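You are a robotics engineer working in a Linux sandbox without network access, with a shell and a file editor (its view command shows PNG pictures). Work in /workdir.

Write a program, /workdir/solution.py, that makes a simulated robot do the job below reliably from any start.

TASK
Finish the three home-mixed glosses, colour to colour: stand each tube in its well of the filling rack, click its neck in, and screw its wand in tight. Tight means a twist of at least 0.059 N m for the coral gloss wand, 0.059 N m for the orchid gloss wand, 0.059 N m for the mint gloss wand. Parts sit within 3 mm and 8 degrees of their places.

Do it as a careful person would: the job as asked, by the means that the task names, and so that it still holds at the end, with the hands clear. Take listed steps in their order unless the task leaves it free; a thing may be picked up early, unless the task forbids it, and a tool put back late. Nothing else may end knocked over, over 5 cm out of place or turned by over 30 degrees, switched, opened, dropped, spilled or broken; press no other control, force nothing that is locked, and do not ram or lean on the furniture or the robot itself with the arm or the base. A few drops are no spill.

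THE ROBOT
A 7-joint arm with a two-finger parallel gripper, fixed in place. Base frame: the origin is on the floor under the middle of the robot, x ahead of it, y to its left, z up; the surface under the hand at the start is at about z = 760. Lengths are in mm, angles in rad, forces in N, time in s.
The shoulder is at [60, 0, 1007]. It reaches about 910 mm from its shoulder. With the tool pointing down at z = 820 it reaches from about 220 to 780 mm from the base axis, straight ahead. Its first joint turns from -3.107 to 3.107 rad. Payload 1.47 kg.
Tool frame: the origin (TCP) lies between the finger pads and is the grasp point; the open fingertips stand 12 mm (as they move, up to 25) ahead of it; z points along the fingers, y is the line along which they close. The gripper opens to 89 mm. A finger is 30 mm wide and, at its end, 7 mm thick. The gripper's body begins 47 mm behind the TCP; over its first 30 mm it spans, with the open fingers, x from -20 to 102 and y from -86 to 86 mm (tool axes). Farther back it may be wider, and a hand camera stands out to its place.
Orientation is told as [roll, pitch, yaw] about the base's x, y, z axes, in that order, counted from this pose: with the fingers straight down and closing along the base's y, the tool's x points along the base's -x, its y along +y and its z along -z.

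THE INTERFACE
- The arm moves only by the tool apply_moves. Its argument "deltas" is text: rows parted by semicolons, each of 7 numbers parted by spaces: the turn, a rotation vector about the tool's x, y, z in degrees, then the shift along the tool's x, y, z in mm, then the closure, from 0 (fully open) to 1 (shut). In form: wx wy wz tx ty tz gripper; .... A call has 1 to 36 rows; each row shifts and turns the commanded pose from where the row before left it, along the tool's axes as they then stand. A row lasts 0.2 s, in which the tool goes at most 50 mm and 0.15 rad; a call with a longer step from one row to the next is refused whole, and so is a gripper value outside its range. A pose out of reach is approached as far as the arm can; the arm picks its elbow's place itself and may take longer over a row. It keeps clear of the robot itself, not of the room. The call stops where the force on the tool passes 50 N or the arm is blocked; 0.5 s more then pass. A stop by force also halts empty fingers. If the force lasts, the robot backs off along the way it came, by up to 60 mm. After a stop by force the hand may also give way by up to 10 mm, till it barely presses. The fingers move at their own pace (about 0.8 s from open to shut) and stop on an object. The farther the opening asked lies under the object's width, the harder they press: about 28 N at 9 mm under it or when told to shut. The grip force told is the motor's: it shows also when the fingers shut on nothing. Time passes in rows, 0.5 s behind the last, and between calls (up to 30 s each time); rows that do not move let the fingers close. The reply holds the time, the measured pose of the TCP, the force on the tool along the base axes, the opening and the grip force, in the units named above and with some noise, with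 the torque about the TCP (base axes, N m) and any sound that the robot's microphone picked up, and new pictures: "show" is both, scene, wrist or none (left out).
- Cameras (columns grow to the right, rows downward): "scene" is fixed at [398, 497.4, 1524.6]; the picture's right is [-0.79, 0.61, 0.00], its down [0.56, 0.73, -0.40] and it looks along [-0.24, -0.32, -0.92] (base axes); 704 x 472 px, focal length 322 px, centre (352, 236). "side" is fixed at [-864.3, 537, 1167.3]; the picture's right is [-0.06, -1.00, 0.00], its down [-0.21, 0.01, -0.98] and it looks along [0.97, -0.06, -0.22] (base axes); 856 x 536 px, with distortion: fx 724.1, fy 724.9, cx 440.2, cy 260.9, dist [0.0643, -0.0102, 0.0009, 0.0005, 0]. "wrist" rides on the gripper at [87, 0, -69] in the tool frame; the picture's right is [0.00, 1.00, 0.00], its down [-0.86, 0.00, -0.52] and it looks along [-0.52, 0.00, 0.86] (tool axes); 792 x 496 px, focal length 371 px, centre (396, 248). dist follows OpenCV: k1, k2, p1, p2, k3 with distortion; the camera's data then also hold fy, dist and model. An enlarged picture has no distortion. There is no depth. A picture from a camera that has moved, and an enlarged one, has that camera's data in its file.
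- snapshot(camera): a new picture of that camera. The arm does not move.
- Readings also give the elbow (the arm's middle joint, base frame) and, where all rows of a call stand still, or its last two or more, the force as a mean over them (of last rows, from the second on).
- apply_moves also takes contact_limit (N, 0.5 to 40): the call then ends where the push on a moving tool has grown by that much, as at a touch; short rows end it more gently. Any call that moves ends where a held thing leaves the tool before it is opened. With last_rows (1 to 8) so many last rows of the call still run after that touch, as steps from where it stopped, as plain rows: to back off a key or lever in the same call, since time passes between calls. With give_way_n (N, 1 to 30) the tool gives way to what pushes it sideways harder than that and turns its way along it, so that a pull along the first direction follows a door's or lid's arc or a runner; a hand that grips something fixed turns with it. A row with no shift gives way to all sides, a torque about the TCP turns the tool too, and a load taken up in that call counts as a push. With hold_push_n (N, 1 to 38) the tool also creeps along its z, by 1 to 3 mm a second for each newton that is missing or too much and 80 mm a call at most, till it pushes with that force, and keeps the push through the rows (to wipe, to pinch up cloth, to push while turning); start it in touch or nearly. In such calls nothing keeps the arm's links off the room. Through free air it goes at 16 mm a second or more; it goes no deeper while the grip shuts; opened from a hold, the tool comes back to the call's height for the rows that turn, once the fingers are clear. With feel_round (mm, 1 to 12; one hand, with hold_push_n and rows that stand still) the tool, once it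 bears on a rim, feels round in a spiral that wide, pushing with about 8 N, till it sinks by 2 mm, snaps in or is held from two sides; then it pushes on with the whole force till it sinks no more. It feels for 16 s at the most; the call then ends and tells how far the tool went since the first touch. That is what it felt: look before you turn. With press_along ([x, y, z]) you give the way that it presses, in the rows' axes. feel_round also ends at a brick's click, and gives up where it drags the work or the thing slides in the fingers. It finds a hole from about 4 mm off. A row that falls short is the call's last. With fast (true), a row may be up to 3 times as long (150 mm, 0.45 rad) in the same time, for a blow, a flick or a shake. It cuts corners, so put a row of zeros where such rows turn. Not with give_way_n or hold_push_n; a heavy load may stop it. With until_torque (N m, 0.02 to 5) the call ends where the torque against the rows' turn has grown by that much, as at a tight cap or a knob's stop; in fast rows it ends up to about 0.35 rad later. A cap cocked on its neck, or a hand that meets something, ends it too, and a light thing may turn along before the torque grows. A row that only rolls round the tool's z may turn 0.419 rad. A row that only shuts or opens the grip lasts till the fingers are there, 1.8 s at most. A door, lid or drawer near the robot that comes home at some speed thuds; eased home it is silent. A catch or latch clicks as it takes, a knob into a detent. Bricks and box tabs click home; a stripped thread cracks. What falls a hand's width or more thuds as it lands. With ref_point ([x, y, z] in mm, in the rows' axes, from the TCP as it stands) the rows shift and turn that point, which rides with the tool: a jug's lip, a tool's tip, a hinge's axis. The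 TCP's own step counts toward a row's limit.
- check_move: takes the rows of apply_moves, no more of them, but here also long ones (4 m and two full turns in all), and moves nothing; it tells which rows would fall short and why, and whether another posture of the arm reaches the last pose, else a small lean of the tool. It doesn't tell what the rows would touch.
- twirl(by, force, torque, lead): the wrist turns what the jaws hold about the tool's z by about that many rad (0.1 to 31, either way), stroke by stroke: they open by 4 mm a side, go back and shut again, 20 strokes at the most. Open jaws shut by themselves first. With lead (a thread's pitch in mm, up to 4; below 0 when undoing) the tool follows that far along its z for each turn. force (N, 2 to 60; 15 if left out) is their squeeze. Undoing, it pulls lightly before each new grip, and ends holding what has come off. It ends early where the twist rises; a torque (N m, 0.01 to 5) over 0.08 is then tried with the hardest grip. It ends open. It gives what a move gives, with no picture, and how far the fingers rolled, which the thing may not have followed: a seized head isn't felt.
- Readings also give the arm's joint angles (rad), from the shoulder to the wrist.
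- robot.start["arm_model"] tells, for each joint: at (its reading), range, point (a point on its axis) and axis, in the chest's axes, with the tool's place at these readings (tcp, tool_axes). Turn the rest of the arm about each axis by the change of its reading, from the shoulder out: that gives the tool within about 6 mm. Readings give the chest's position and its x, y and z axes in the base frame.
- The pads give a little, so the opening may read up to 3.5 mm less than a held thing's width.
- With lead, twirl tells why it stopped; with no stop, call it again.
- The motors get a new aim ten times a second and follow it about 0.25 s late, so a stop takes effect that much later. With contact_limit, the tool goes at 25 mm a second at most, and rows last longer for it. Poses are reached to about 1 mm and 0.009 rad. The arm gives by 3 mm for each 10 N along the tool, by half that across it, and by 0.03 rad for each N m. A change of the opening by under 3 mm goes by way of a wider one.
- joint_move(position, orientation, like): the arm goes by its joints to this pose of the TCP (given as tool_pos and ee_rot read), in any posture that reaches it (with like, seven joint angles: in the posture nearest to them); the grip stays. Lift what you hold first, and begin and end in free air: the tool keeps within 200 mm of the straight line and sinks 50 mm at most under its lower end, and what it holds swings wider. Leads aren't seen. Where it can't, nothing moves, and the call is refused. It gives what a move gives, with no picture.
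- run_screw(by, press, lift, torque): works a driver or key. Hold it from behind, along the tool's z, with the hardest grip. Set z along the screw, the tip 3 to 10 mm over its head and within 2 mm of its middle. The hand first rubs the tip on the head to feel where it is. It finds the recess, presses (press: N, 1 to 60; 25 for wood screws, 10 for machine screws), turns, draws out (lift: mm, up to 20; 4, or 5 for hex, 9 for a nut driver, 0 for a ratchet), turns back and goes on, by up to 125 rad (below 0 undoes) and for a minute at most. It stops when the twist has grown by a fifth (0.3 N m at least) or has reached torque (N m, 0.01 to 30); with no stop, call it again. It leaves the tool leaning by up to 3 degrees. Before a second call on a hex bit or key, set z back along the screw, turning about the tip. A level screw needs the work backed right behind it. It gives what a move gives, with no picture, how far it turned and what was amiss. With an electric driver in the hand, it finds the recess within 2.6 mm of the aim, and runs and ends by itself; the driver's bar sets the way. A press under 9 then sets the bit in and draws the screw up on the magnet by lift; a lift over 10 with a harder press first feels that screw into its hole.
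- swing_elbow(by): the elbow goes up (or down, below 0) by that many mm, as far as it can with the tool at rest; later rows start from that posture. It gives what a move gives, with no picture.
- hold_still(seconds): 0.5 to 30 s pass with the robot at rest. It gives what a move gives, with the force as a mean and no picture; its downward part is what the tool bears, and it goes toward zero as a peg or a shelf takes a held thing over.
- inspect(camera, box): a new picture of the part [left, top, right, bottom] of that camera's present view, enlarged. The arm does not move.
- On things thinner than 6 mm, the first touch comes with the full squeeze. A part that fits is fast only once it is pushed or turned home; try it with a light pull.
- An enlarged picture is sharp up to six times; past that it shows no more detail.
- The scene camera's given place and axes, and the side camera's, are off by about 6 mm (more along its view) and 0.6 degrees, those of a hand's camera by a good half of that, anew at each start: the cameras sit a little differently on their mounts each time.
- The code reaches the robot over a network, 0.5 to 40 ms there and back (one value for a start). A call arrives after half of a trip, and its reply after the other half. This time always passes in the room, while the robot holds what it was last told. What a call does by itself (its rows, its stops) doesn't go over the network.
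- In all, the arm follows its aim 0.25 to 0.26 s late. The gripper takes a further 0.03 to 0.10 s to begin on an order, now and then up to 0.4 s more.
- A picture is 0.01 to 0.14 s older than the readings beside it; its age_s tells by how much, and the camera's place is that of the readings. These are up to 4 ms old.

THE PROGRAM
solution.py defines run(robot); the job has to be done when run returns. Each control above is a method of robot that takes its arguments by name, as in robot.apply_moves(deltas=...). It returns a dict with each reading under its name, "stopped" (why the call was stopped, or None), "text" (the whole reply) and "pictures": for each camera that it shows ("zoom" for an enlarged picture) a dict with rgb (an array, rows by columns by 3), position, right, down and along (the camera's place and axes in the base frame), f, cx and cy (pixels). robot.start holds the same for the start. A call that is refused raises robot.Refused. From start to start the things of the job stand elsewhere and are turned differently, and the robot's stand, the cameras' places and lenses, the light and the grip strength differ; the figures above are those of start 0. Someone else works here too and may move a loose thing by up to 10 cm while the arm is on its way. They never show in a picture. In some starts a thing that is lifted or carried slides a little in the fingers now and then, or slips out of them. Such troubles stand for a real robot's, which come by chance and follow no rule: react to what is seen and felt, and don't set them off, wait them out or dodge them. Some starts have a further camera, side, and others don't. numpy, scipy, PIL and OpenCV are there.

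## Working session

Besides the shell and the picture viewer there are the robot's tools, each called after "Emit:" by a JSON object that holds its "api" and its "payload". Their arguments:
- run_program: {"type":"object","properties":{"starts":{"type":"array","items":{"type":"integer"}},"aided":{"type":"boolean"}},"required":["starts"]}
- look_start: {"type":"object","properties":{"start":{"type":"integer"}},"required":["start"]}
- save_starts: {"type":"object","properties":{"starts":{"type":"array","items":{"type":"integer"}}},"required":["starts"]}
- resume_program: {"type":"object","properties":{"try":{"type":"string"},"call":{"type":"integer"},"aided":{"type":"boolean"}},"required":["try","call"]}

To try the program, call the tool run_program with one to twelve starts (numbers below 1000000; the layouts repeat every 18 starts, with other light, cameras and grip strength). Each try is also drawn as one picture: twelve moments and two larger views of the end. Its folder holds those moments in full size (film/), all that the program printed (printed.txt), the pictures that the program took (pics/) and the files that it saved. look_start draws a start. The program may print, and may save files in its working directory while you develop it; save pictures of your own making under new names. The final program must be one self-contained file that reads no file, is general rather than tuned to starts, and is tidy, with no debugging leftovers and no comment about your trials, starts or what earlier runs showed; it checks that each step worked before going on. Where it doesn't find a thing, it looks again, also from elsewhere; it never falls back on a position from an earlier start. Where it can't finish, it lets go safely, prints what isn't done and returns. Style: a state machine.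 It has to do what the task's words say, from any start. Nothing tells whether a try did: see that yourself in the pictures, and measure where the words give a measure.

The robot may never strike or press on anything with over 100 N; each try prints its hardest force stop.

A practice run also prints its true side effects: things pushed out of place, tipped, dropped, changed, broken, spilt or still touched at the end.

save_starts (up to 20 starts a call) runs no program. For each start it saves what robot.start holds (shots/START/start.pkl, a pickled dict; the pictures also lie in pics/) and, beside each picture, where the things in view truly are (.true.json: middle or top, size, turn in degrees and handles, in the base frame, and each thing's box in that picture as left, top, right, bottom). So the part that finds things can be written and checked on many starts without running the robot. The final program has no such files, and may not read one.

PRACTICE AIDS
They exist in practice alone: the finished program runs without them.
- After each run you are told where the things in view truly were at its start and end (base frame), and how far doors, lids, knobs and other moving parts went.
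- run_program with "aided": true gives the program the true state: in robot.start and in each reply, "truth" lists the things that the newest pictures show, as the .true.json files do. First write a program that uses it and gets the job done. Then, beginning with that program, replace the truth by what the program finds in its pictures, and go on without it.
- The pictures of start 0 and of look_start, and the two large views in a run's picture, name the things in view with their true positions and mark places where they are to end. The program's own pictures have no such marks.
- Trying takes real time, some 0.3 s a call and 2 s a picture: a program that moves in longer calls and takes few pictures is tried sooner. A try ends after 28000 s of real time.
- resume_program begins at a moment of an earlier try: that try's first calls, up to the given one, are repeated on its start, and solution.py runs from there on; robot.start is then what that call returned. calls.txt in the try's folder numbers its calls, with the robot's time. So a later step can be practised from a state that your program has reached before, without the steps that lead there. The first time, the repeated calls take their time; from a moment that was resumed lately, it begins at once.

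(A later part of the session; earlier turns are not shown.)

```bash
cd /workdir; cat > summ.py <<'E'
import json,pickle,glob,numpy as np,sys
from PIL import Image
for s in range(18):
    st=pickle.load(open(f'shots/{s}/start.pkl','rb'))
    print('==',s,st['tool_pos'],st['ee_rot'],list(st['pictures']), [ (k,p['rgb'].shape,round(p['f']),np.round(p['position']), p.get('dist')) for k,p in st['pictures'].items()])
    th={}
    for f in glob.glob(f'shots/{s}/pics/*true.json'):
        for t in json.load(open(f))['things']: th[t['name']]=t
    for n in sorted(th):
        t=th[n]; print('   ',n,t['centre'],t['size'],t['yaw'],t['tilt'],t['foot_top_z'], 'r=%.0f'%np.hypot(*t['centre'][:2]))
st=pickle.load(open(f'shots/0/start.pkl','rb'))
for k,v in st.items():
    if k!='pictures': print(k,v)
E
python3 summ.py
python3 - <<'E'
from PIL import Image
for cam in ['scene','wrist']:
  for b in range(2):
    W,H=640,420
    M=Image.new('RGB',(W*3,H*3))
    for i in range(9):
        im=Image.open(f'/workdir/shots/{b*9+i}/pics/000_{cam}.png').convert('RGB'); im.thumbnail((W,H)); M.paste(im,((i%3)*W,(i//3)*H))
    M.save(f'/workdir/m_{cam}{b}.png')
E
```

```text
== 0 [35.1, 505.7, 1101.8] [0.0, 0.0, 0.0] ['scene', 'wrist', 'side'] [('scene', (472, 704, 3), 322, array([ 398.,  497., 1525.]), None), ('wrist', (496, 792, 3), 371, array([ -51.,  507., 1171.]), None), ('side', (536, 856, 3), 724, array([-864.,  537., 1167.]), array([ 0.0643, -0.0102,  0.0009,  0.0005,  0.    ]))]
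    coral gloss neck [161.0, 514.0, 782.0] [22.0, 22.0, 28.0] -19.0 0 [768.0, 796.0] r=539
    coral gloss tube [126.0, 585.0, 795.0] [22.0, 22.0, 58.0] -19.0 0 [766.0, 824.0] r=598
    coral gloss wand [453.0, 295.0, 815.0] [21.0, 21.0, 90.0] -38.0 0 [770.0, 860.0] r=541
    filling rack [322.0, 393.0, 777.0] [200.0, 70.0, 34.0] -45.0 0 [760.0, 794.0] r=508
    mint gloss neck [108.0, 532.0, 782.0] [22.0, 22.0, 28.0] -19.0 0 [768.0, 796.0] r=543
    mint gloss tube [73.0, 603.0, 795.0] [22.0, 22.0, 58.0] -19.0 0 [766.0, 824.0] r=607
    mint gloss wand [497.0, 259.0, 815.0] [21.0, 21.0, 90.0] -38.0 0 [770.0, 860.0] r=560
    orchid gloss neck [55.0, 550.0, 782.0] [22.0, 22.0, 28.0] -19.0 0 [768.0, 796.0] r=553
    orchid gloss tube [179.0, 567.0, 795.0] [22.0, 22.0, 58.0] -19.0 0 [766.0, 824.0] r=595
    orchid gloss wand [540.0, 224.0, 815.0] [21.0, 21.0, 90.0] -38.0 0 [770.0, 860.0] r=585
    tube board [117.0, 558.0, 768.0] [170.0, 105.0, 16.0] -19.0 0 [760.0, 776.0] r=570
== 1 [78.8, 464.6, 1051.2] [0.0, 0.0, 0.0] ['scene', 'wrist', 'side'] [('scene', (472, 704, 3), 271, array([ 398.,  499., 1367.]), None), ('wrist', (496, 792, 3), 371, array([  -9.,  464., 1121.]), None), ('side', (536, 856, 3), 709, array([-519.,  422., 1167.]), array([ 0.0643, -0.0102,  0.0009,  0.0005,  0.    ]))]
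    coral gloss neck [146.0, 588.0, 782.0] [22.0, 22.0, 28.0] -45.0 0 [768.0, 796.0] r=606
    coral gloss tube [146.0, 667.0, 795.0] [22.0, 22.0, 58.0] -45.0 0 [766.0, 824.0] r=683
    coral gloss wand [478.0, 329.0, 815.0] [21.0, 21.0, 90.0] -57.0 0 [770.0, 860.0] r=580
    filling rack [322.0, 463.0, 777.0] [200.0, 70.0, 34.0] -45.0 0 [760.0, 794.0] r=564
    mint gloss neck [106.0, 627.0, 782.0] [22.0, 22.0, 28.0] -45.0 0 [768.0, 796.0] r=636
    mint gloss tube [106.0, 707.0, 795.0] [22.0, 22.0, 58.0] -45.0 0 [766.0, 824.0] r=715
    mint gloss wand [507.0, 282.0, 815.0] [21.0, 21.0, 90.0] -57.0 0 [770.0, 860.0] r=580
    orchid gloss neck [66.0, 667.0, 782.0] [22.0, 22.0, 28.0] -45.0 0 [768.0, 796.0] r=670
    orchid gloss tube [185.0, 628.0, 795.0] [22.0, 22.0, 58.0] -45.0 0 [766.0, 824.0] r=655
    orchid gloss wand [536.0, 234.0, 815.0] [21.0, 21.0, 90.0] -57.0 0 [770.0, 860.0] r=585
    tube board [126.0, 647.0, 768.0] [170.0, 105.0, 16.0] -45.0 0 [760.0, 776.0] r=659
== 2 [531.3, -52.0, 1033.4] [0.0, 0.0, 0.0] ['scene', 'wrist', 'side'] [('scene', (472, 704, 3), 336, array([ 407., -640., 1527.]), None), ('wrist', (496, 792, 3), 371, array([ 446.,  -52., 1103.]), None), ('side', (536, 856, 3), 724, array([-319.,  812., 1114.]), array([ 0.0643, -0.0102,  0.0009,  0.0005,  0.    ]))]
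    coral gloss neck [305.0, 446.0, 782.0] [22.0, 22.0, 28.0] -45.0 0 [768.0, 796.0] r=540
    coral gloss tube [305.0, 525.0, 795.0] [22.0, 22.0, 58.0] -45.0 0 [766.0, 824.0] r=607
    coral gloss wand [678.0, 223.0, 815.0] [21.0, 21.0, 90.0] -69.0 0 [770.0, 860.0] r=714
    mint gloss neck [265.0, 485.0, 782.0] [22.0, 22.0, 28.0] -45.0 0 [768.0, 796.0] r=553
    mint gloss tube [265.0, 565.0, 795.0] [22.0, 22.0, 58.0] -45.0 0 [766.0, 824.0] r=624
    mint gloss wand [697.0, 170.0, 815.0] [21.0, 21.0, 90.0] -69.0 0 [770.0, 860.0] r=717
    orchid gloss neck [226.0, 525.0, 782.0] [22.0, 22.0, 28.0] -45.0 0 [768.0, 796.0] r=572
    orchid gloss tube [344.0, 485.0, 795.0] [22.0, 22.0, 58.0] -45.0 0 [766.0, 824.0] r=595
    orchid gloss wand [716.0, 117.0, 815.0] [21.0, 21.0, 90.0] -69.0 0 [770.0, 860.0] r=725
    wand block [697.0, 170.0, 791.0] [170.0, 60.0, 62.0] -71.0 0 [760.0, 822.0] r=717
== 3 [248.3, 338.7, 1093.4] [0.0, 0.0, 0.0] ['scene', 'wrist', 'side'] [('scene', (472, 704, 3), 290, array([ 402., -646., 1368.]), None), ('wrist', (496, 792, 3), 371, array([ 163.,  339., 1163.]), None), ('side', (536, 856, 3), 724, array([ 559., -439., 1193.]), array([ 0.0643, -0.0102,  0.0009,  0.0005,  0.    ]))]
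    coral gloss neck [317.0, 491.0, 782.0] [22.0, 22.0, 28.0] -28.0 0 [768.0, 796.0] r=584
    coral gloss tube [294.0, 567.0, 795.0] [22.0, 22.0, 58.0] -28.0 0 [766.0, 824.0] r=639
    coral gloss wand [558.0, 248.0, 815.0] [21.0, 21.0, 90.0] -38.0 0 [770.0, 860.0] r=611
    filling rack [463.0, 393.0, 777.0] [200.0, 70.0, 34.0] -45.0 0 [760.0, 794.0] r=607
    mint gloss neck [268.0, 517.0, 782.0] [22.0, 22.0, 28.0] -28.0 0 [768.0, 796.0] r=582
    mint gloss tube [244.0, 593.0, 795.0] [22.0, 22.0, 58.0] -28.0 0 [766.0, 824.0] r=641
    mint gloss wand [602.0, 212.0, 815.0] [21.0, 21.0, 90.0] -38.0 0 [770.0, 860.0] r=638
    orchid gloss neck [218.0, 543.0, 782.0] [22.0, 22.0, 28.0] -28.0 0 [768.0, 796.0] r=585
    orchid gloss tube [343.0, 541.0, 795.0] [22.0, 22.0, 58.0] -28.0 0 [766.0, 824.0] r=641
    orchid gloss wand [646.0, 177.0, 815.0] [21.0, 21.0, 90.0] -38.0 0 [770.0, 860.0] r=670
    tube board [281.0, 542.0, 768.0] [170.0, 105.0, 16.0] -28.0 0 [760.0, 776.0] r=611
== 4 [391.3, 363.4, 1097.4] [0.0, 0.0, 0.0] ['scene', 'wrist', 'side'] [('scene', (472, 704, 3), 287, array([ 224., -496., 1370.]), None), ('wrist', (496, 792, 3), 371, array([ 303.,  364., 1167.]), None), ('side', (536, 856, 3), 666, array([1036., -268., 1363.]), array([ 0.0643, -0.0102,  0.0009,  0.0005,  0.    ]))]
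    clear lip gloss [641.0, 426.0, 767.0] [14.0, 14.0, 56.0] -139.0 90 [760.0, 774.0] r=770
    coral gloss neck [193.0, 492.0, 782.0] [22.0, 22.0, 28.0] -43.0 0 [768.0, 796.0] r=529
    coral gloss tube [190.0, 571.0, 795.0] [22.0, 22.0, 58.0] -43.0 0 [766.0, 824.0] r=602
    coral gloss wand [512.0, 237.0, 815.0] [21.0, 21.0, 90.0] -51.0 0 [770.0, 860.0] r=564
    filling rack [392.0, 392.0, 777.0] [200.0, 70.0, 34.0] -45.0 0 [760.0, 794.0] r=554
    mint gloss neck [152.0, 530.0, 782.0] [22.0, 22.0, 28.0] -43.0 0 [768.0, 796.0] r=551
    mint gloss tube [149.0, 609.0, 795.0] [22.0, 22.0, 58.0] -43.0 0 [766.0, 824.0] r=627
    mint gloss wand [547.0, 193.0, 815.0] [21.0, 21.0, 90.0] -51.0 0 [770.0, 860.0] r=580
    nude lip gloss [597.0, 363.0, 767.0] [14.0, 14.0, 78.0] -129.0 90 [760.0, 774.0] r=699
    nude lip gloss wand [612.0, 351.0, 767.0] [13.0, 13.0, 103.0] -129.0 90 [760.0, 773.0] r=706
    orchid gloss neck [111.0, 569.0, 782.0] [22.0, 22.0, 28.0] -43.0 0 [768.0, 796.0] r=580
    orchid gloss tube [231.0, 533.0, 795.0] [22.0, 22.0, 58.0] -43.0 0 [766.0, 824.0] r=581
    orchid gloss wand [581.0, 149.0, 815.0] [21.0, 21.0, 90.0] -51.0 0 [770.0, 860.0] r=600
    slim cherry lipstick [577.0, 512.0, 766.0] [12.0, 12.0, 47.0] 23.0 90 [760.0, 773.0] r=771
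    slim cherry lipstick cap [558.0, 556.0, 766.0] [12.0, 12.0, 48.0] 23.0 90 [760.0, 773.0] r=788
    wand block [547.0, 193.0, 791.0] [170.0, 60.0, 62.0] -52.0 0 [760.0, 822.0] r=580
== 5 [399.1, 234.3, 1034.5] [0.0, 0.0, 0.002] ['scene', 'wrist', 'side'] [('scene', (472, 704, 3), 331, array([  50., -496., 1368.]), None), ('wrist', (496, 792, 3), 371, array([ 313.,  233., 1104.]), None), ('side', (536, 856, 3), 724, array([ 969., -724., 1307.]), array([ 0.0643, -0.0102,  0.0009,  0.0005,  0.    ]))]
    coral gloss neck [306.0, 470.0, 782.0] [22.0, 22.0, 28.0] -56.0 0 [768.0, 796.0] r=561
    coral gloss tube [321.0, 548.0, 795.0] [22.0, 22.0, 58.0] -56.0 0 [766.0, 824.0] r=635
    coral gloss wand [557.0, 244.0, 815.0] [21.0, 21.0, 90.0] -41.0 0 [770.0, 860.0] r=608
    filling rack [463.0, 393.0, 777.0] [200.0, 70.0, 34.0] -45.0 0 [760.0, 794.0] r=607
    mint gloss neck [275.0, 517.0, 782.0] [22.0, 22.0, 28.0] -56.0 0 [768.0, 796.0] r=586
    mint gloss tube [290.0, 595.0, 795.0] [22.0, 22.0, 58.0] -56.0 0 [766.0, 824.0] r=662
    mint gloss wand [599.0, 206.0, 815.0] [21.0, 21.0, 90.0] -41.0 0 [770.0, 860.0] r=633
    nude lip gloss [668.0, 364.0, 767.0] [14.0, 14.0, 78.0] -129.0 90 [760.0, 774.0] r=761
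    nude lip gloss wand [682.0, 352.0, 767.0] [13.0, 13.0, 103.0] -129.0 90 [760.0, 773.0] r=767
    orchid gloss neck [243.0, 563.0, 782.0] [22.0, 22.0, 28.0] -56.0 0 [768.0, 796.0] r=613
    orchid gloss tube [353.0, 502.0, 795.0] [22.0, 22.0, 58.0] -56.0 0 [766.0, 824.0] r=614
    orchid gloss wand [640.0, 169.0, 815.0] [21.0, 21.0, 90.0] -41.0 0 [770.0, 860.0] r=662
    tube board [298.0, 532.0, 768.0] [170.0, 105.0, 16.0] -56.0 0 [760.0, 776.0] r=610
    wand block [599.0, 206.0, 791.0] [170.0, 60.0, 62.0] -42.0 0 [760.0, 822.0] r=633
== 6 [435.0, 94.7, 1031.0] [0.0, 0.0, 0.0] ['scene', 'wrist', 'side'] [('scene', (472, 704, 3), 327, array([ 223., -645., 1370.]), None), ('wrist', (496, 792, 3), 371, array([ 347.,   95., 1100.]), None), ('side', (536, 856, 3), 724, array([ 759., -416., 1177.]), array([ 0.0643, -0.0102,  0.0009,  0.0005,  0.    ]))]
    coral gloss neck [220.0, 532.0, 782.0] [22.0, 22.0, 28.0] -74.0 0 [768.0, 796.0] r=576
    coral gloss tube [259.0, 601.0, 795.0] [22.0, 22.0, 58.0] -74.0 0 [766.0, 824.0] r=654
    coral gloss wand [551.0, 278.0, 815.0] [21.0, 21.0, 90.0] -49.0 0 [770.0, 860.0] r=617
    filling rack [428.0, 428.0, 777.0] [200.0, 70.0, 34.0] -45.0 0 [760.0, 794.0] r=605
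    mint gloss neck [205.0, 586.0, 782.0] [22.0, 22.0, 28.0] -74.0 0 [768.0, 796.0] r=621
    mint gloss tube [243.0, 655.0, 795.0] [22.0, 22.0, 58.0] -74.0 0 [766.0, 824.0] r=699
    mint gloss wand [587.0, 235.0, 815.0] [21.0, 21.0, 90.0] -49.0 0 [770.0, 860.0] r=632
    nude lip gloss [632.0, 399.0, 767.0] [14.0, 14.0, 78.0] -129.0 90 [760.0, 774.0] r=747
    nude lip gloss wand [647.0, 387.0, 767.0] [13.0, 13.0, 103.0] -129.0 90 [760.0, 773.0] r=754
    orchid gloss neck [189.0, 640.0, 782.0] [22.0, 22.0, 28.0] -74.0 0 [768.0, 796.0] r=667
    orchid gloss tube [274.0, 548.0, 795.0] [22.0, 22.0, 58.0] -74.0 0 [766.0, 824.0] r=613
    orchid gloss wand [623.0, 191.0, 815.0] [21.0, 21.0, 90.0] -49.0 0 [770.0, 860.0] r=652
    wand block [587.0, 234.0, 791.0] [170.0, 60.0, 62.0] -50.0 0 [760.0, 822.0] r=632
== 7 [389.3, 41.7, 1050.4] [0.0, 0.0, 0.0] ['scene', 'wrist', 'side'] [('scene', (472, 704, 3), 349, array([ 223., -646., 1369.]), None), ('wrist', (496, 792, 3), 371, array([ 303.,   43., 1120.]), None), ('side', (536, 856, 3), 724, array([ 836., -755., 1319.]), array([ 0.0643, -0.0102,  0.0009,  0.0005,  0.    ]))]
    coral gloss neck [231.0, 484.0, 782.0] [22.0, 22.0, 28.0] -32.0 0 [768.0, 796.0] r=536
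    coral gloss tube [213.0, 561.0, 795.0] [22.0, 22.0, 58.0] -32.0 0 [766.0, 824.0] r=600
    coral gloss wand [536.0, 236.0, 815.0] [21.0, 21.0, 90.0] -42.0 0 [770.0, 860.0] r=586
    filling rack [392.0, 393.0, 777.0] [200.0, 70.0, 34.0] -45.0 0 [760.0, 794.0] r=555
    mint gloss neck [184.0, 513.0, 782.0] [22.0, 22.0, 28.0] -32.0 0 [768.0, 796.0] r=545
    mint gloss tube [165.0, 590.0, 795.0] [22.0, 22.0, 58.0] -32.0 0 [766.0, 824.0] r=613
    mint gloss wand [577.0, 197.0, 815.0] [21.0, 21.0, 90.0] -42.0 0 [770.0, 860.0] r=610
    orchid gloss neck [136.0, 543.0, 782.0] [22.0, 22.0, 28.0] -32.0 0 [768.0, 796.0] r=560
    orchid gloss tube [261.0, 531.0, 795.0] [22.0, 22.0, 58.0] -32.0 0 [766.0, 824.0] r=592
    orchid gloss wand [618.0, 159.0, 815.0] [21.0, 21.0, 90.0] -42.0 0 [770.0, 860.0] r=638
    wand block [577.0, 197.0, 791.0] [170.0, 60.0, 62.0] -43.0 0 [760.0, 822.0] r=610
== 8 [136.7, 355.5, 1099.3] [0.0, 0.0, 0.0] ['scene', 'wrist', 'side'] [('scene', (472, 704, 3), 341, array([ 399., -495., 1369.]), None), ('wrist', (496, 792, 3), 371, array([  50.,  356., 1169.]), None), ('side', (536, 856, 3), 724, array([ 820., -342., 1222.]), array([ 0.0643, -0.0102,  0.0009,  0.0005,  0.    ]))]
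    coral gloss neck [279.0, 572.0, 782.0] [22.0, 22.0, 28.0] -51.0 0 [768.0, 796.0] r=636
    coral gloss tube [286.0, 651.0, 795.0] [22.0, 22.0, 58.0] -51.0 0 [766.0, 824.0] r=711
    coral gloss wand [605.0, 294.0, 815.0] [21.0, 21.0, 90.0] -29.0 0 [770.0, 860.0] r=673
    mint gloss neck [243.0, 615.0, 782.0] [22.0, 22.0, 28.0] -51.0 0 [768.0, 796.0] r=661
    mint gloss tube [251.0, 694.0, 795.0] [22.0, 22.0, 58.0] -51.0 0 [766.0, 824.0] r=738
    mint gloss wand [653.0, 266.0, 815.0] [21.0, 21.0, 90.0] -29.0 0 [770.0, 860.0] r=705
    orchid gloss neck [207.0, 659.0, 782.0] [22.0, 22.0, 28.0] -51.0 0 [768.0, 796.0] r=691
    orchid gloss tube [322.0, 608.0, 795.0] [22.0, 22.0, 58.0] -51.0 0 [766.0, 824.0] r=688
    orchid gloss wand [702.0, 238.0, 815.0] [21.0, 21.0, 90.0] -29.0 0 [770.0, 860.0] r=741
    tube board [265.0, 633.0, 768.0] [170.0, 105.0, 16.0] -51.0 0 [760.0, 776.0] r=686
== 9 [122.8, 365.9, 1051.7] [0.0, 0.0, 0.0] ['scene', 'wrist', 'side'] [('scene', (472, 704, 3), 334, array([ 398.,  647., 1528.]), None), ('wrist', (496, 792, 3), 371, array([  36.,  367., 1121.]), None), ('side', (536, 856, 3), 664, array([1082., -341., 1228.]), array([ 0.0643, -0.0102,  0.0009,  0.0005,  0.    ]))]
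    coral gloss neck [254.0, 378.0, 782.0] [22.0, 22.0, 28.0] -63.0 0 [768.0, 796.0] r=455
    coral gloss tube [278.0, 453.0, 795.0] [22.0, 22.0, 58.0] -63.0 0 [766.0, 824.0] r=532
    coral gloss wand [546.0, 121.0, 815.0] [21.0, 21.0, 90.0] -18.0 0 [770.0, 860.0] r=559
    filling rack [428.0, 287.0, 777.0] [200.0, 70.0, 34.0] -45.0 0 [760.0, 794.0] r=515
    mint gloss neck [228.0, 428.0, 782.0] [22.0, 22.0, 28.0] -63.0 0 [768.0, 796.0] r=485
    mint gloss tube [252.0, 503.0, 795.0] [22.0, 22.0, 58.0] -63.0 0 [766.0, 824.0] r=563
    mint gloss wand [598.0, 103.0, 815.0] [21.0, 21.0, 90.0] -18.0 0 [770.0, 860.0] r=607
    orchid gloss neck [203.0, 477.0, 782.0] [22.0, 22.0, 28.0] -63.0 0 [768.0, 796.0] r=518
    orchid gloss tube [304.0, 403.0, 795.0] [22.0, 22.0, 58.0] -63.0 0 [766.0, 824.0] r=505
    orchid gloss wand [651.0, 84.0, 815.0] [21.0, 21.0, 90.0] -18.0 0 [770.0, 860.0] r=656
    tube board [253.0, 440.0, 768.0] [170.0, 105.0, 16.0] -63.0 0 [760.0, 776.0] r=508
== 10 [278.1, 450.2, 1103.3] [0.0, 0.0, 0.002] ['scene', 'wrist', 'side'] [('scene', (472, 704, 3), 356, array([ 223., -646., 1369.]), None), ('wrist', (496, 792, 3), 371, array([ 192.,  450., 1173.]), None), ('side', (536, 856, 3), 724, array([ 732., -364., 1340.]), array([ 0.0643, -0.0102,  0.0009,  0.0005,  0.    ]))]
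    coral gloss neck [257.0, 471.0, 782.0] [22.0, 22.0, 28.0] -28.0 0 [768.0, 796.0] r=537
    coral gloss tube [234.0, 546.0, 795.0] [22.0, 22.0, 58.0] -28.0 0 [766.0, 824.0] r=594
    coral gloss wand [542.0, 280.0, 815.0] [21.0, 21.0, 90.0] -55.0 0 [770.0, 860.0] r=610
    dusty rose lip gloss [435.0, 652.0, 767.0] [13.0, 13.0, 52.0] 5.0 90 [760.0, 773.0] r=784
    filling rack [392.0, 393.0, 777.0] [200.0, 70.0, 34.0] -45.0 0 [760.0, 794.0] r=555
    mint gloss neck [208.0, 497.0, 782.0] [22.0, 22.0, 28.0] -28.0 0 [768.0, 796.0] r=539
    mint gloss tube [184.0, 573.0, 795.0] [22.0, 22.0, 58.0] -28.0 0 [766.0, 824.0] r=602
    mint gloss wand [573.0, 233.0, 815.0] [21.0, 21.0, 90.0] -55.0 0 [770.0, 860.0] r=619
    orchid gloss neck [158.0, 523.0, 782.0] [22.0, 22.0, 28.0] -28.0 0 [768.0, 796.0] r=546
    orchid gloss tube [283.0, 520.0, 795.0] [22.0, 22.0, 58.0] -28.0 0 [766.0, 824.0] r=592
    orchid gloss wand [604.0, 186.0, 815.0] [21.0, 21.0, 90.0] -55.0 0 [770.0, 860.0] r=632
    peach mini lip gloss [408.0, 639.0, 767.0] [14.0, 14.0, 34.0] 6.0 90 [760.0, 774.0] r=758
    peach mini lip gloss wand [406.0, 655.0, 767.0] [14.0, 14.0, 57.0] 6.0 90 [760.0, 774.0] r=771
    pink mini lip gloss [422.0, 640.0, 766.0] [13.0, 13.0, 41.0] 6.0 90 [760.0, 773.0] r=767
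    pink mini lip gloss wand [421.0, 652.0, 766.0] [13.0, 13.0, 53.0] 6.0 90 [760.0, 773.0] r=776
    tube board [221.0, 522.0, 768.0] [170.0, 105.0, 16.0] -28.0 0 [760.0, 776.0] r=567
== 11 [456.0, 278.1, 1035.0] [0.0, 0.0, 0.0] ['scene', 'wrist', 'side'] [('scene', (472, 704, 3), 275, array([ 220., -495., 1369.]), None), ('wrist', (496, 792, 3), 371, array([ 370.,  277., 1104.]), None), ('side', (536, 856, 3), 724, array([ 516., -816., 1371.]), array([ 0.0643, -0.0102,  0.0009,  0.0005,  0.    ]))]
    clear lip gloss [711.0, 356.0, 767.0] [14.0, 14.0, 56.0] -139.0 90 [760.0, 774.0] r=795
    coral gloss neck [325.0, 408.0, 782.0] [22.0, 22.0, 28.0] -31.0 0 [768.0, 796.0] r=522
    coral gloss tube [306.0, 485.0, 795.0] [22.0, 22.0, 58.0] -31.0 0 [766.0, 824.0] r=573
    coral gloss wand [613.0, 214.0, 815.0] [21.0, 21.0, 90.0] -55.0 0 [770.0, 860.0] r=649
    filling rack [463.0, 322.0, 777.0] [200.0, 70.0, 34.0] -45.0 0 [760.0, 794.0] r=564
    mint gloss neck [277.0, 437.0, 782.0] [22.0, 22.0, 28.0] -31.0 0 [768.0, 796.0] r=517
    mint gloss tube [258.0, 514.0, 795.0] [22.0, 22.0, 58.0] -31.0 0 [766.0, 824.0] r=575
    mint gloss wand [645.0, 167.0, 815.0] [21.0, 21.0, 90.0] -55.0 0 [770.0, 860.0] r=666
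    nude lip gloss [668.0, 293.0, 767.0] [14.0, 14.0, 78.0] -129.0 90 [760.0, 774.0] r=729
    nude lip gloss wand [683.0, 281.0, 767.0] [13.0, 13.0, 103.0] -129.0 90 [760.0, 773.0] r=739
    orchid gloss neck [229.0, 466.0, 782.0] [22.0, 22.0, 28.0] -31.0 0 [768.0, 796.0] r=519
    orchid gloss tube [354.0, 457.0, 795.0] [22.0, 22.0, 58.0] -31.0 0 [766.0, 824.0] r=578
    orchid gloss wand [676.0, 121.0, 815.0] [21.0, 21.0, 90.0] -55.0 0 [770.0, 860.0] r=687
    slim cherry lipstick [648.0, 442.0, 766.0] [12.0, 12.0, 47.0] 23.0 90 [760.0, 773.0] r=784
    tube board [291.0, 461.0, 768.0] [170.0, 105.0, 16.0] -31.0 0 [760.0, 776.0] r=545
    wand block [645.0, 167.0, 791.0] [170.0, 60.0, 62.0] -56.0 0 [760.0, 822.0] r=666
== 12 [365.1, 141.7, 1096.3] [0.0, 0.0, 0.0] ['scene', 'wrist', 'side'] [('scene', (472, 704, 3), 320, array([  51., -645., 1370.]), None), ('wrist', (496, 792, 3), 371, array([ 278.,  141., 1166.]), None), ('side', (536, 856, 3), 724, array([1096., -312., 1244.]), array([ 0.0643, -0.0102,  0.0009,  0.0005,  0.    ]))]
    coral gloss neck [307.0, 457.0, 782.0] [22.0, 22.0, 28.0] -49.0 0 [768.0, 796.0] r=551
    coral gloss tube [313.0, 536.0, 795.0] [22.0, 22.0, 58.0] -49.0 0 [766.0, 824.0] r=621
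    coral gloss wand [637.0, 262.0, 815.0] [21.0, 21.0, 90.0] -49.0 0 [770.0, 860.0] r=689
    filling rack [463.0, 393.0, 777.0] [200.0, 70.0, 34.0] -45.0 0 [760.0, 794.0] r=607
    mint gloss neck [271.0, 499.0, 782.0] [22.0, 22.0, 28.0] -49.0 0 [768.0, 796.0] r=568
    mint gloss tube [276.0, 578.0, 795.0] [22.0, 22.0, 58.0] -49.0 0 [766.0, 824.0] r=641
    mint gloss wand [673.0, 219.0, 815.0] [21.0, 21.0, 90.0] -49.0 0 [770.0, 860.0] r=708
    orchid gloss neck [234.0, 541.0, 782.0] [22.0, 22.0, 28.0] -49.0 0 [768.0, 796.0] r=589
    orchid gloss tube [350.0, 494.0, 795.0] [22.0, 22.0, 58.0] -49.0 0 [766.0, 824.0] r=605
    orchid gloss wand [709.0, 175.0, 815.0] [21.0, 21.0, 90.0] -49.0 0 [770.0, 860.0] r=730
    wand block [673.0, 218.0, 791.0] [170.0, 60.0, 62.0] -50.0 0 [760.0, 822.0] r=707
== 13 [415.0, 72.2, 1053.3] [0.0, 0.0, 0.0] ['scene', 'wrist', 'side'] [('scene', (472, 704, 3), 295, array([ 401., -646., 1368.]), None), ('wrist', (496, 792, 3), 371, array([ 329.,   72., 1122.]), None), ('side', (536, 856, 3), 654, array([1107., -230., 1268.]), array([ 0.0643, -0.0102,  0.0009,  0.0005,  0.    ]))]
    coral gloss neck [354.0, 505.0, 782.0] [22.0, 22.0, 28.0] -48.0 0 [768.0, 796.0] r=617
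    coral gloss tube [357.0, 585.0, 795.0] [22.0, 22.0, 58.0] -48.0 0 [766.0, 824.0] r=685
    coral gloss wand [607.0, 315.0, 815.0] [21.0, 21.0, 90.0] -43.0 0 [770.0, 860.0] r=684
    mint gloss neck [316.0, 547.0, 782.0] [22.0, 22.0, 28.0] -48.0 0 [768.0, 796.0] r=632
    mint gloss tube [320.0, 626.0, 795.0] [22.0, 22.0, 58.0] -48.0 0 [766.0, 824.0] r=703
    mint gloss wand [648.0, 275.0, 815.0] [21.0, 21.0, 90.0] -43.0 0 [770.0, 860.0] r=704
    orchid gloss neck [278.0, 588.0, 782.0] [22.0, 22.0, 28.0] -48.0 0 [768.0, 796.0] r=650
    orchid gloss tube [395.0, 543.0, 795.0] [22.0, 22.0, 58.0] -48.0 0 [766.0, 824.0] r=671
    orchid gloss wand [688.0, 236.0, 815.0] [21.0, 21.0, 90.0] -43.0 0 [770.0, 860.0] r=727
    wand block [647.0, 275.0, 791.0] [170.0, 60.0, 62.0] -44.0 0 [760.0, 822.0] r=703
== 14 [411.3, 32.0, 1059.9] [0.0, 0.0, 0.0] ['scene', 'wrist', 'side'] [('scene', (472, 704, 3), 334, array([ 403., -645., 1370.]), None), ('wrist', (496, 792, 3), 371, array([ 324.,   33., 1129.]), None), ('side', (536, 856, 3), 649, array([1050., -239., 1329.]), array([ 0.0643, -0.0102,  0.0009,  0.0005,  0.    ]))]
    coral gloss neck [311.0, 579.0, 782.0] [22.0, 22.0, 28.0] -38.0 0 [768.0, 796.0] r=657
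    coral gloss tube [302.0, 658.0, 795.0] [22.0, 22.0, 58.0] -38.0 0 [766.0, 824.0] r=724
    coral gloss wand [598.0, 355.0, 815.0] [21.0, 21.0, 90.0] -44.0 0 [770.0, 860.0] r=695
    mint gloss neck [267.0, 614.0, 782.0] [22.0, 22.0, 28.0] -38.0 0 [768.0, 796.0] r=670
    mint gloss tube [257.0, 692.0, 795.0] [22.0, 22.0, 58.0] -38.0 0 [766.0, 824.0] r=738
    mint gloss wand [637.0, 315.0, 815.0] [21.0, 21.0, 90.0] -44.0 0 [770.0, 860.0] r=711
    orchid gloss neck [223.0, 648.0, 782.0] [22.0, 22.0, 28.0] -38.0 0 [768.0, 796.0] r=685
    orchid gloss tube [346.0, 624.0, 795.0] [22.0, 22.0, 58.0] -38.0 0 [766.0, 824.0] r=714
    orchid gloss wand [677.0, 276.0, 815.0] [21.0, 21.0, 90.0] -44.0 0 [770.0, 860.0] r=731
== 15 [70.2, 493.9, 1023.3] [0.0, 0.0, 0.0] ['scene', 'wrist', 'side'] [('scene', (472, 704, 3), 311, array([ 219., -496., 1368.]), None), ('wrist', (496, 792, 3), 371, array([ -16.,  492., 1093.]), None), ('side', (536, 856, 3), 724, array([ 908., -366., 1114.]), array([ 0.0643, -0.0102,  0.0009,  0.0005,  0.    ]))]
    coral gloss neck [245.0, 469.0, 782.0] [22.0, 22.0, 28.0] -31.0 0 [768.0, 796.0] r=529
    coral gloss tube [226.0, 546.0, 795.0] [22.0, 22.0, 58.0] -31.0 0 [766.0, 824.0] r=591
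    coral gloss wand [519.0, 260.0, 815.0] [21.0, 21.0, 90.0] -26.0 0 [770.0, 860.0] r=580
    filling rack [392.0, 393.0, 777.0] [200.0, 70.0, 34.0] -45.0 0 [760.0, 794.0] r=555
    mint gloss neck [197.0, 498.0, 782.0] [22.0, 22.0, 28.0] -31.0 0 [768.0, 796.0] r=536
    mint gloss tube [179.0, 575.0, 795.0] [22.0, 22.0, 58.0] -31.0 0 [766.0, 824.0] r=602
    mint gloss wand [569.0, 235.0, 815.0] [21.0, 21.0, 90.0] -26.0 0 [770.0, 860.0] r=616
    orchid gloss neck [149.0, 528.0, 782.0] [22.0, 22.0, 28.0] -31.0 0 [768.0, 796.0] r=549
    orchid gloss tube [274.0, 517.0, 795.0] [22.0, 22.0, 58.0] -31.0 0 [766.0, 824.0] r=585
    orchid gloss wand [619.0, 210.0, 815.0] [21.0, 21.0, 90.0] -26.0 0 [770.0, 860.0] r=654
    peach mini lip gloss [408.0, 639.0, 767.0] [14.0, 14.0, 34.0] 6.0 90 [760.0, 774.0] r=758
    swatch tile [194.0, 838.0, 763.0] [150.0, 100.0, 7.0] -42.0 0 [760.0, 767.0] r=860
    tube board [212.0, 522.0, 768.0] [170.0, 105.0, 16.0] -31.0 0 [760.0, 776.0] r=563
== 16 [436.2, 308.3, 1032.6] [0.0, 0.0, 0.0] ['scene', 'wrist', 'side'] [('scene', (472, 704, 3), 267, array([ 219., -494., 1371.]), None), ('wrist', (496, 792, 3), 371, array([ 349.,  307., 1102.]), None), ('side', (536, 856, 3), 712, array([-374.,  551., 1170.]), array([ 0.0643, -0.0102,  0.0009,  0.0005,  0.    ]))]
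    clear lip gloss [747.0, 462.0, 767.0] [14.0, 14.0, 56.0] -139.0 90 [760.0, 774.0] r=878
    coral gloss neck [311.0, 527.0, 782.0] [22.0, 22.0, 28.0] -40.0 0 [768.0, 796.0] r=612
    coral gloss tube [303.0, 606.0, 795.0] [22.0, 22.0, 58.0] -40.0 0 [766.0, 824.0] r=678
    coral gloss wand [588.0, 279.0, 815.0] [21.0, 21.0, 90.0] -39.0 0 [770.0, 860.0] r=651
    filling rack [499.0, 428.0, 777.0] [200.0, 70.0, 34.0] -45.0 0 [760.0, 794.0] r=657
    mint gloss neck [267.0, 563.0, 782.0] [22.0, 22.0, 28.0] -40.0 0 [768.0, 796.0] r=623
    mint gloss tube [260.0, 642.0, 795.0] [22.0, 22.0, 58.0] -40.0 0 [766.0, 824.0] r=693
    mint gloss wand [631.0, 243.0, 815.0] [21.0, 21.0, 90.0] -39.0 0 [770.0, 860.0] r=676
    nude lip gloss [703.0, 399.0, 767.0] [14.0, 14.0, 78.0] -129.0 90 [760.0, 774.0] r=808
    nude lip gloss wand [718.0, 387.0, 767.0] [13.0, 13.0, 103.0] -129.0 90 [760.0, 773.0] r=816
    orchid gloss neck [224.0, 599.0, 782.0] [22.0, 22.0, 28.0] -40.0 0 [768.0, 796.0] r=640
    orchid gloss tube [346.0, 570.0, 795.0] [22.0, 22.0, 58.0] -40.0 0 [766.0, 824.0] r=667
    orchid gloss wand [674.0, 208.0, 815.0] [21.0, 21.0, 90.0] -39.0 0 [770.0, 860.0] r=705
    slim cherry lipstick [683.0, 548.0, 766.0] [12.0, 12.0, 47.0] 23.0 90 [760.0, 773.0] r=876
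    tube board [285.0, 585.0, 768.0] [170.0, 105.0, 16.0] -40.0 0 [760.0, 776.0] r=651
    wand block [631.0, 243.0, 791.0] [170.0, 60.0, 62.0] -40.0 0 [760.0, 822.0] r=676
== 17 [200.4, 426.4, 1022.6] [0.0, 0.0, 0.0] ['scene', 'wrist', 'side'] [('scene', (472, 704, 3), 355, array([ 223., -646., 1529.]), None), ('wrist', (496, 792, 3), 371, array([ 116.,  426., 1092.]), None), ('side', (536, 856, 3), 699, array([-363.,  555., 1261.]), array([ 0.0643, -0.0102,  0.0009,  0.0005,  0.    ]))]
    coral gloss neck [295.0, 451.0, 782.0] [22.0, 22.0, 28.0] -30.0 0 [768.0, 796.0] r=539
    coral gloss tube [275.0, 527.0, 795.0] [22.0, 22.0, 58.0] -30.0 0 [766.0, 824.0] r=594
    coral gloss wand [560.0, 198.0, 815.0] [21.0, 21.0, 90.0] -28.0 0 [770.0, 860.0] r=594
    dusty rose lip gloss [471.0, 617.0, 767.0] [13.0, 13.0, 52.0] 5.0 90 [760.0, 773.0] r=776
    filling rack [428.0, 357.0, 777.0] [200.0, 70.0, 34.0] -45.0 0 [760.0, 794.0] r=557
    mint gloss neck [247.0, 479.0, 782.0] [22.0, 22.0, 28.0] -30.0 0 [768.0, 796.0] r=539
    mint gloss tube [227.0, 556.0, 795.0] [22.0, 22.0, 58.0] -30.0 0 [766.0, 824.0] r=601
    mint gloss wand [609.0, 171.0, 815.0] [21.0, 21.0, 90.0] -28.0 0 [770.0, 860.0] r=633
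    orchid gloss neck [199.0, 507.0, 782.0] [22.0, 22.0, 28.0] -30.0 0 [768.0, 796.0] r=545
    orchid gloss tube [324.0, 499.0, 795.0] [22.0, 22.0, 58.0] -30.0 0 [766.0, 824.0] r=595
    orchid gloss wand [657.0, 143.0, 815.0] [21.0, 21.0, 90.0] -28.0 0 [770.0, 860.0] r=672
    peach mini lip gloss [443.0, 603.0, 767.0] [14.0, 14.0, 34.0] 6.0 90 [760.0, 774.0] r=748
    peach mini lip gloss wand [441.0, 619.0, 767.0] [14.0, 14.0, 57.0] 6.0 90 [760.0, 774.0] r=760
    pink mini lip gloss [458.0, 605.0, 766.0] [13.0, 13.0, 41.0] 6.0 90 [760.0, 773.0] r=759
    pink mini lip gloss wand [457.0, 617.0, 766.0] [13.0, 13.0, 53.0] 6.0 90 [760.0, 773.0] r=768
    tube board [261.0, 503.0, 768.0] [170.0, 105.0, 16.0] -30.0 0 [760.0, 776.0] r=567
stopped None
text time: 0.0
tool_pos: [35.1, 505.7, 1101.8]
ee_rot: [0.0, 0.0, 0.0]
ft_force: [0.4, -0.3, 0.2]
moment: [-0.06, -0.01, -0.02]
opening: 88.8
gripper_force: 0.1
joint angles: [1.607, 0.106, 0.012, 1.527, -0.002, 1.508, -1.522]
elbow: [57.1, 86.8, 1291.1]
chest position: [0.1, -0.0, 1006.9]
chest axes: [[1.0, 0.0004, 0.0], [-0.0004, 1.0, 0.0], [0.0, 0.0, 1.0]]
time 0.0
tool_pos [35.1, 505.7, 1101.8]
ee_rot [0.0, 0.0, 0.0]
ft_force [0.4, -0.3, 0.2]
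moment [-0.06, -0.01, -0.02]
opening 88.8
gripper_force 0.1
joint angles [1.607, 0.106, 0.012, 1.527, -0.002, 1.508, -1.522]
elbow [57.1, 86.8, 1291.1]
chest position [0.1, -0.0, 1006.9]
chest axes [[1.0, 0.0004, 0.0], [-0.0004, 1.0, 0.0], [0.0, 0.0, 1.0]]
arm_model {'at': [1.60797, 0.10716, 0.01222, 1.52646, -0.0014, 1.50779, -1.52175], 'range': [[-3.05433, 3.05433], [-2.02458, 2.05949], [-3.05433, 3.05433], [-0.05236, 3.15905], [-3.05433, 3.05433], [-1.65806, 3.10669], [-3.05433, 3.05433]], 'point': [[60.0, 0.0, 0.0], [60.0, 0.0, 0.0], [58.8, 31.3, 291.3], [56.3, 83.5, 285.7], [39.2, 429.7, 341.5], [39.2, 429.7, 341.5], [35.5, 505.7, 244.5]], 'axis': [[0.0, 0.0, 1.0], [-0.9993, -0.0371, 0.0], [-0.004, 0.107, 0.9943], [-0.9988, -0.0493, 0.0013], [-0.0493, 0.9968, -0.0629], [-0.9988, -0.0494, -0.0001], [0.0001, 0.0001, -1.0]], 'slides': [False, False, False, False, False, False, False], 'tcp': [35.5, 505.7, 94.7], 'tool_axes': [[-1.0, -0.0004, -0.0001], [-0.0004, 1.0, 0.0001], [0.0001, 0.0001, -1.0]]}
```

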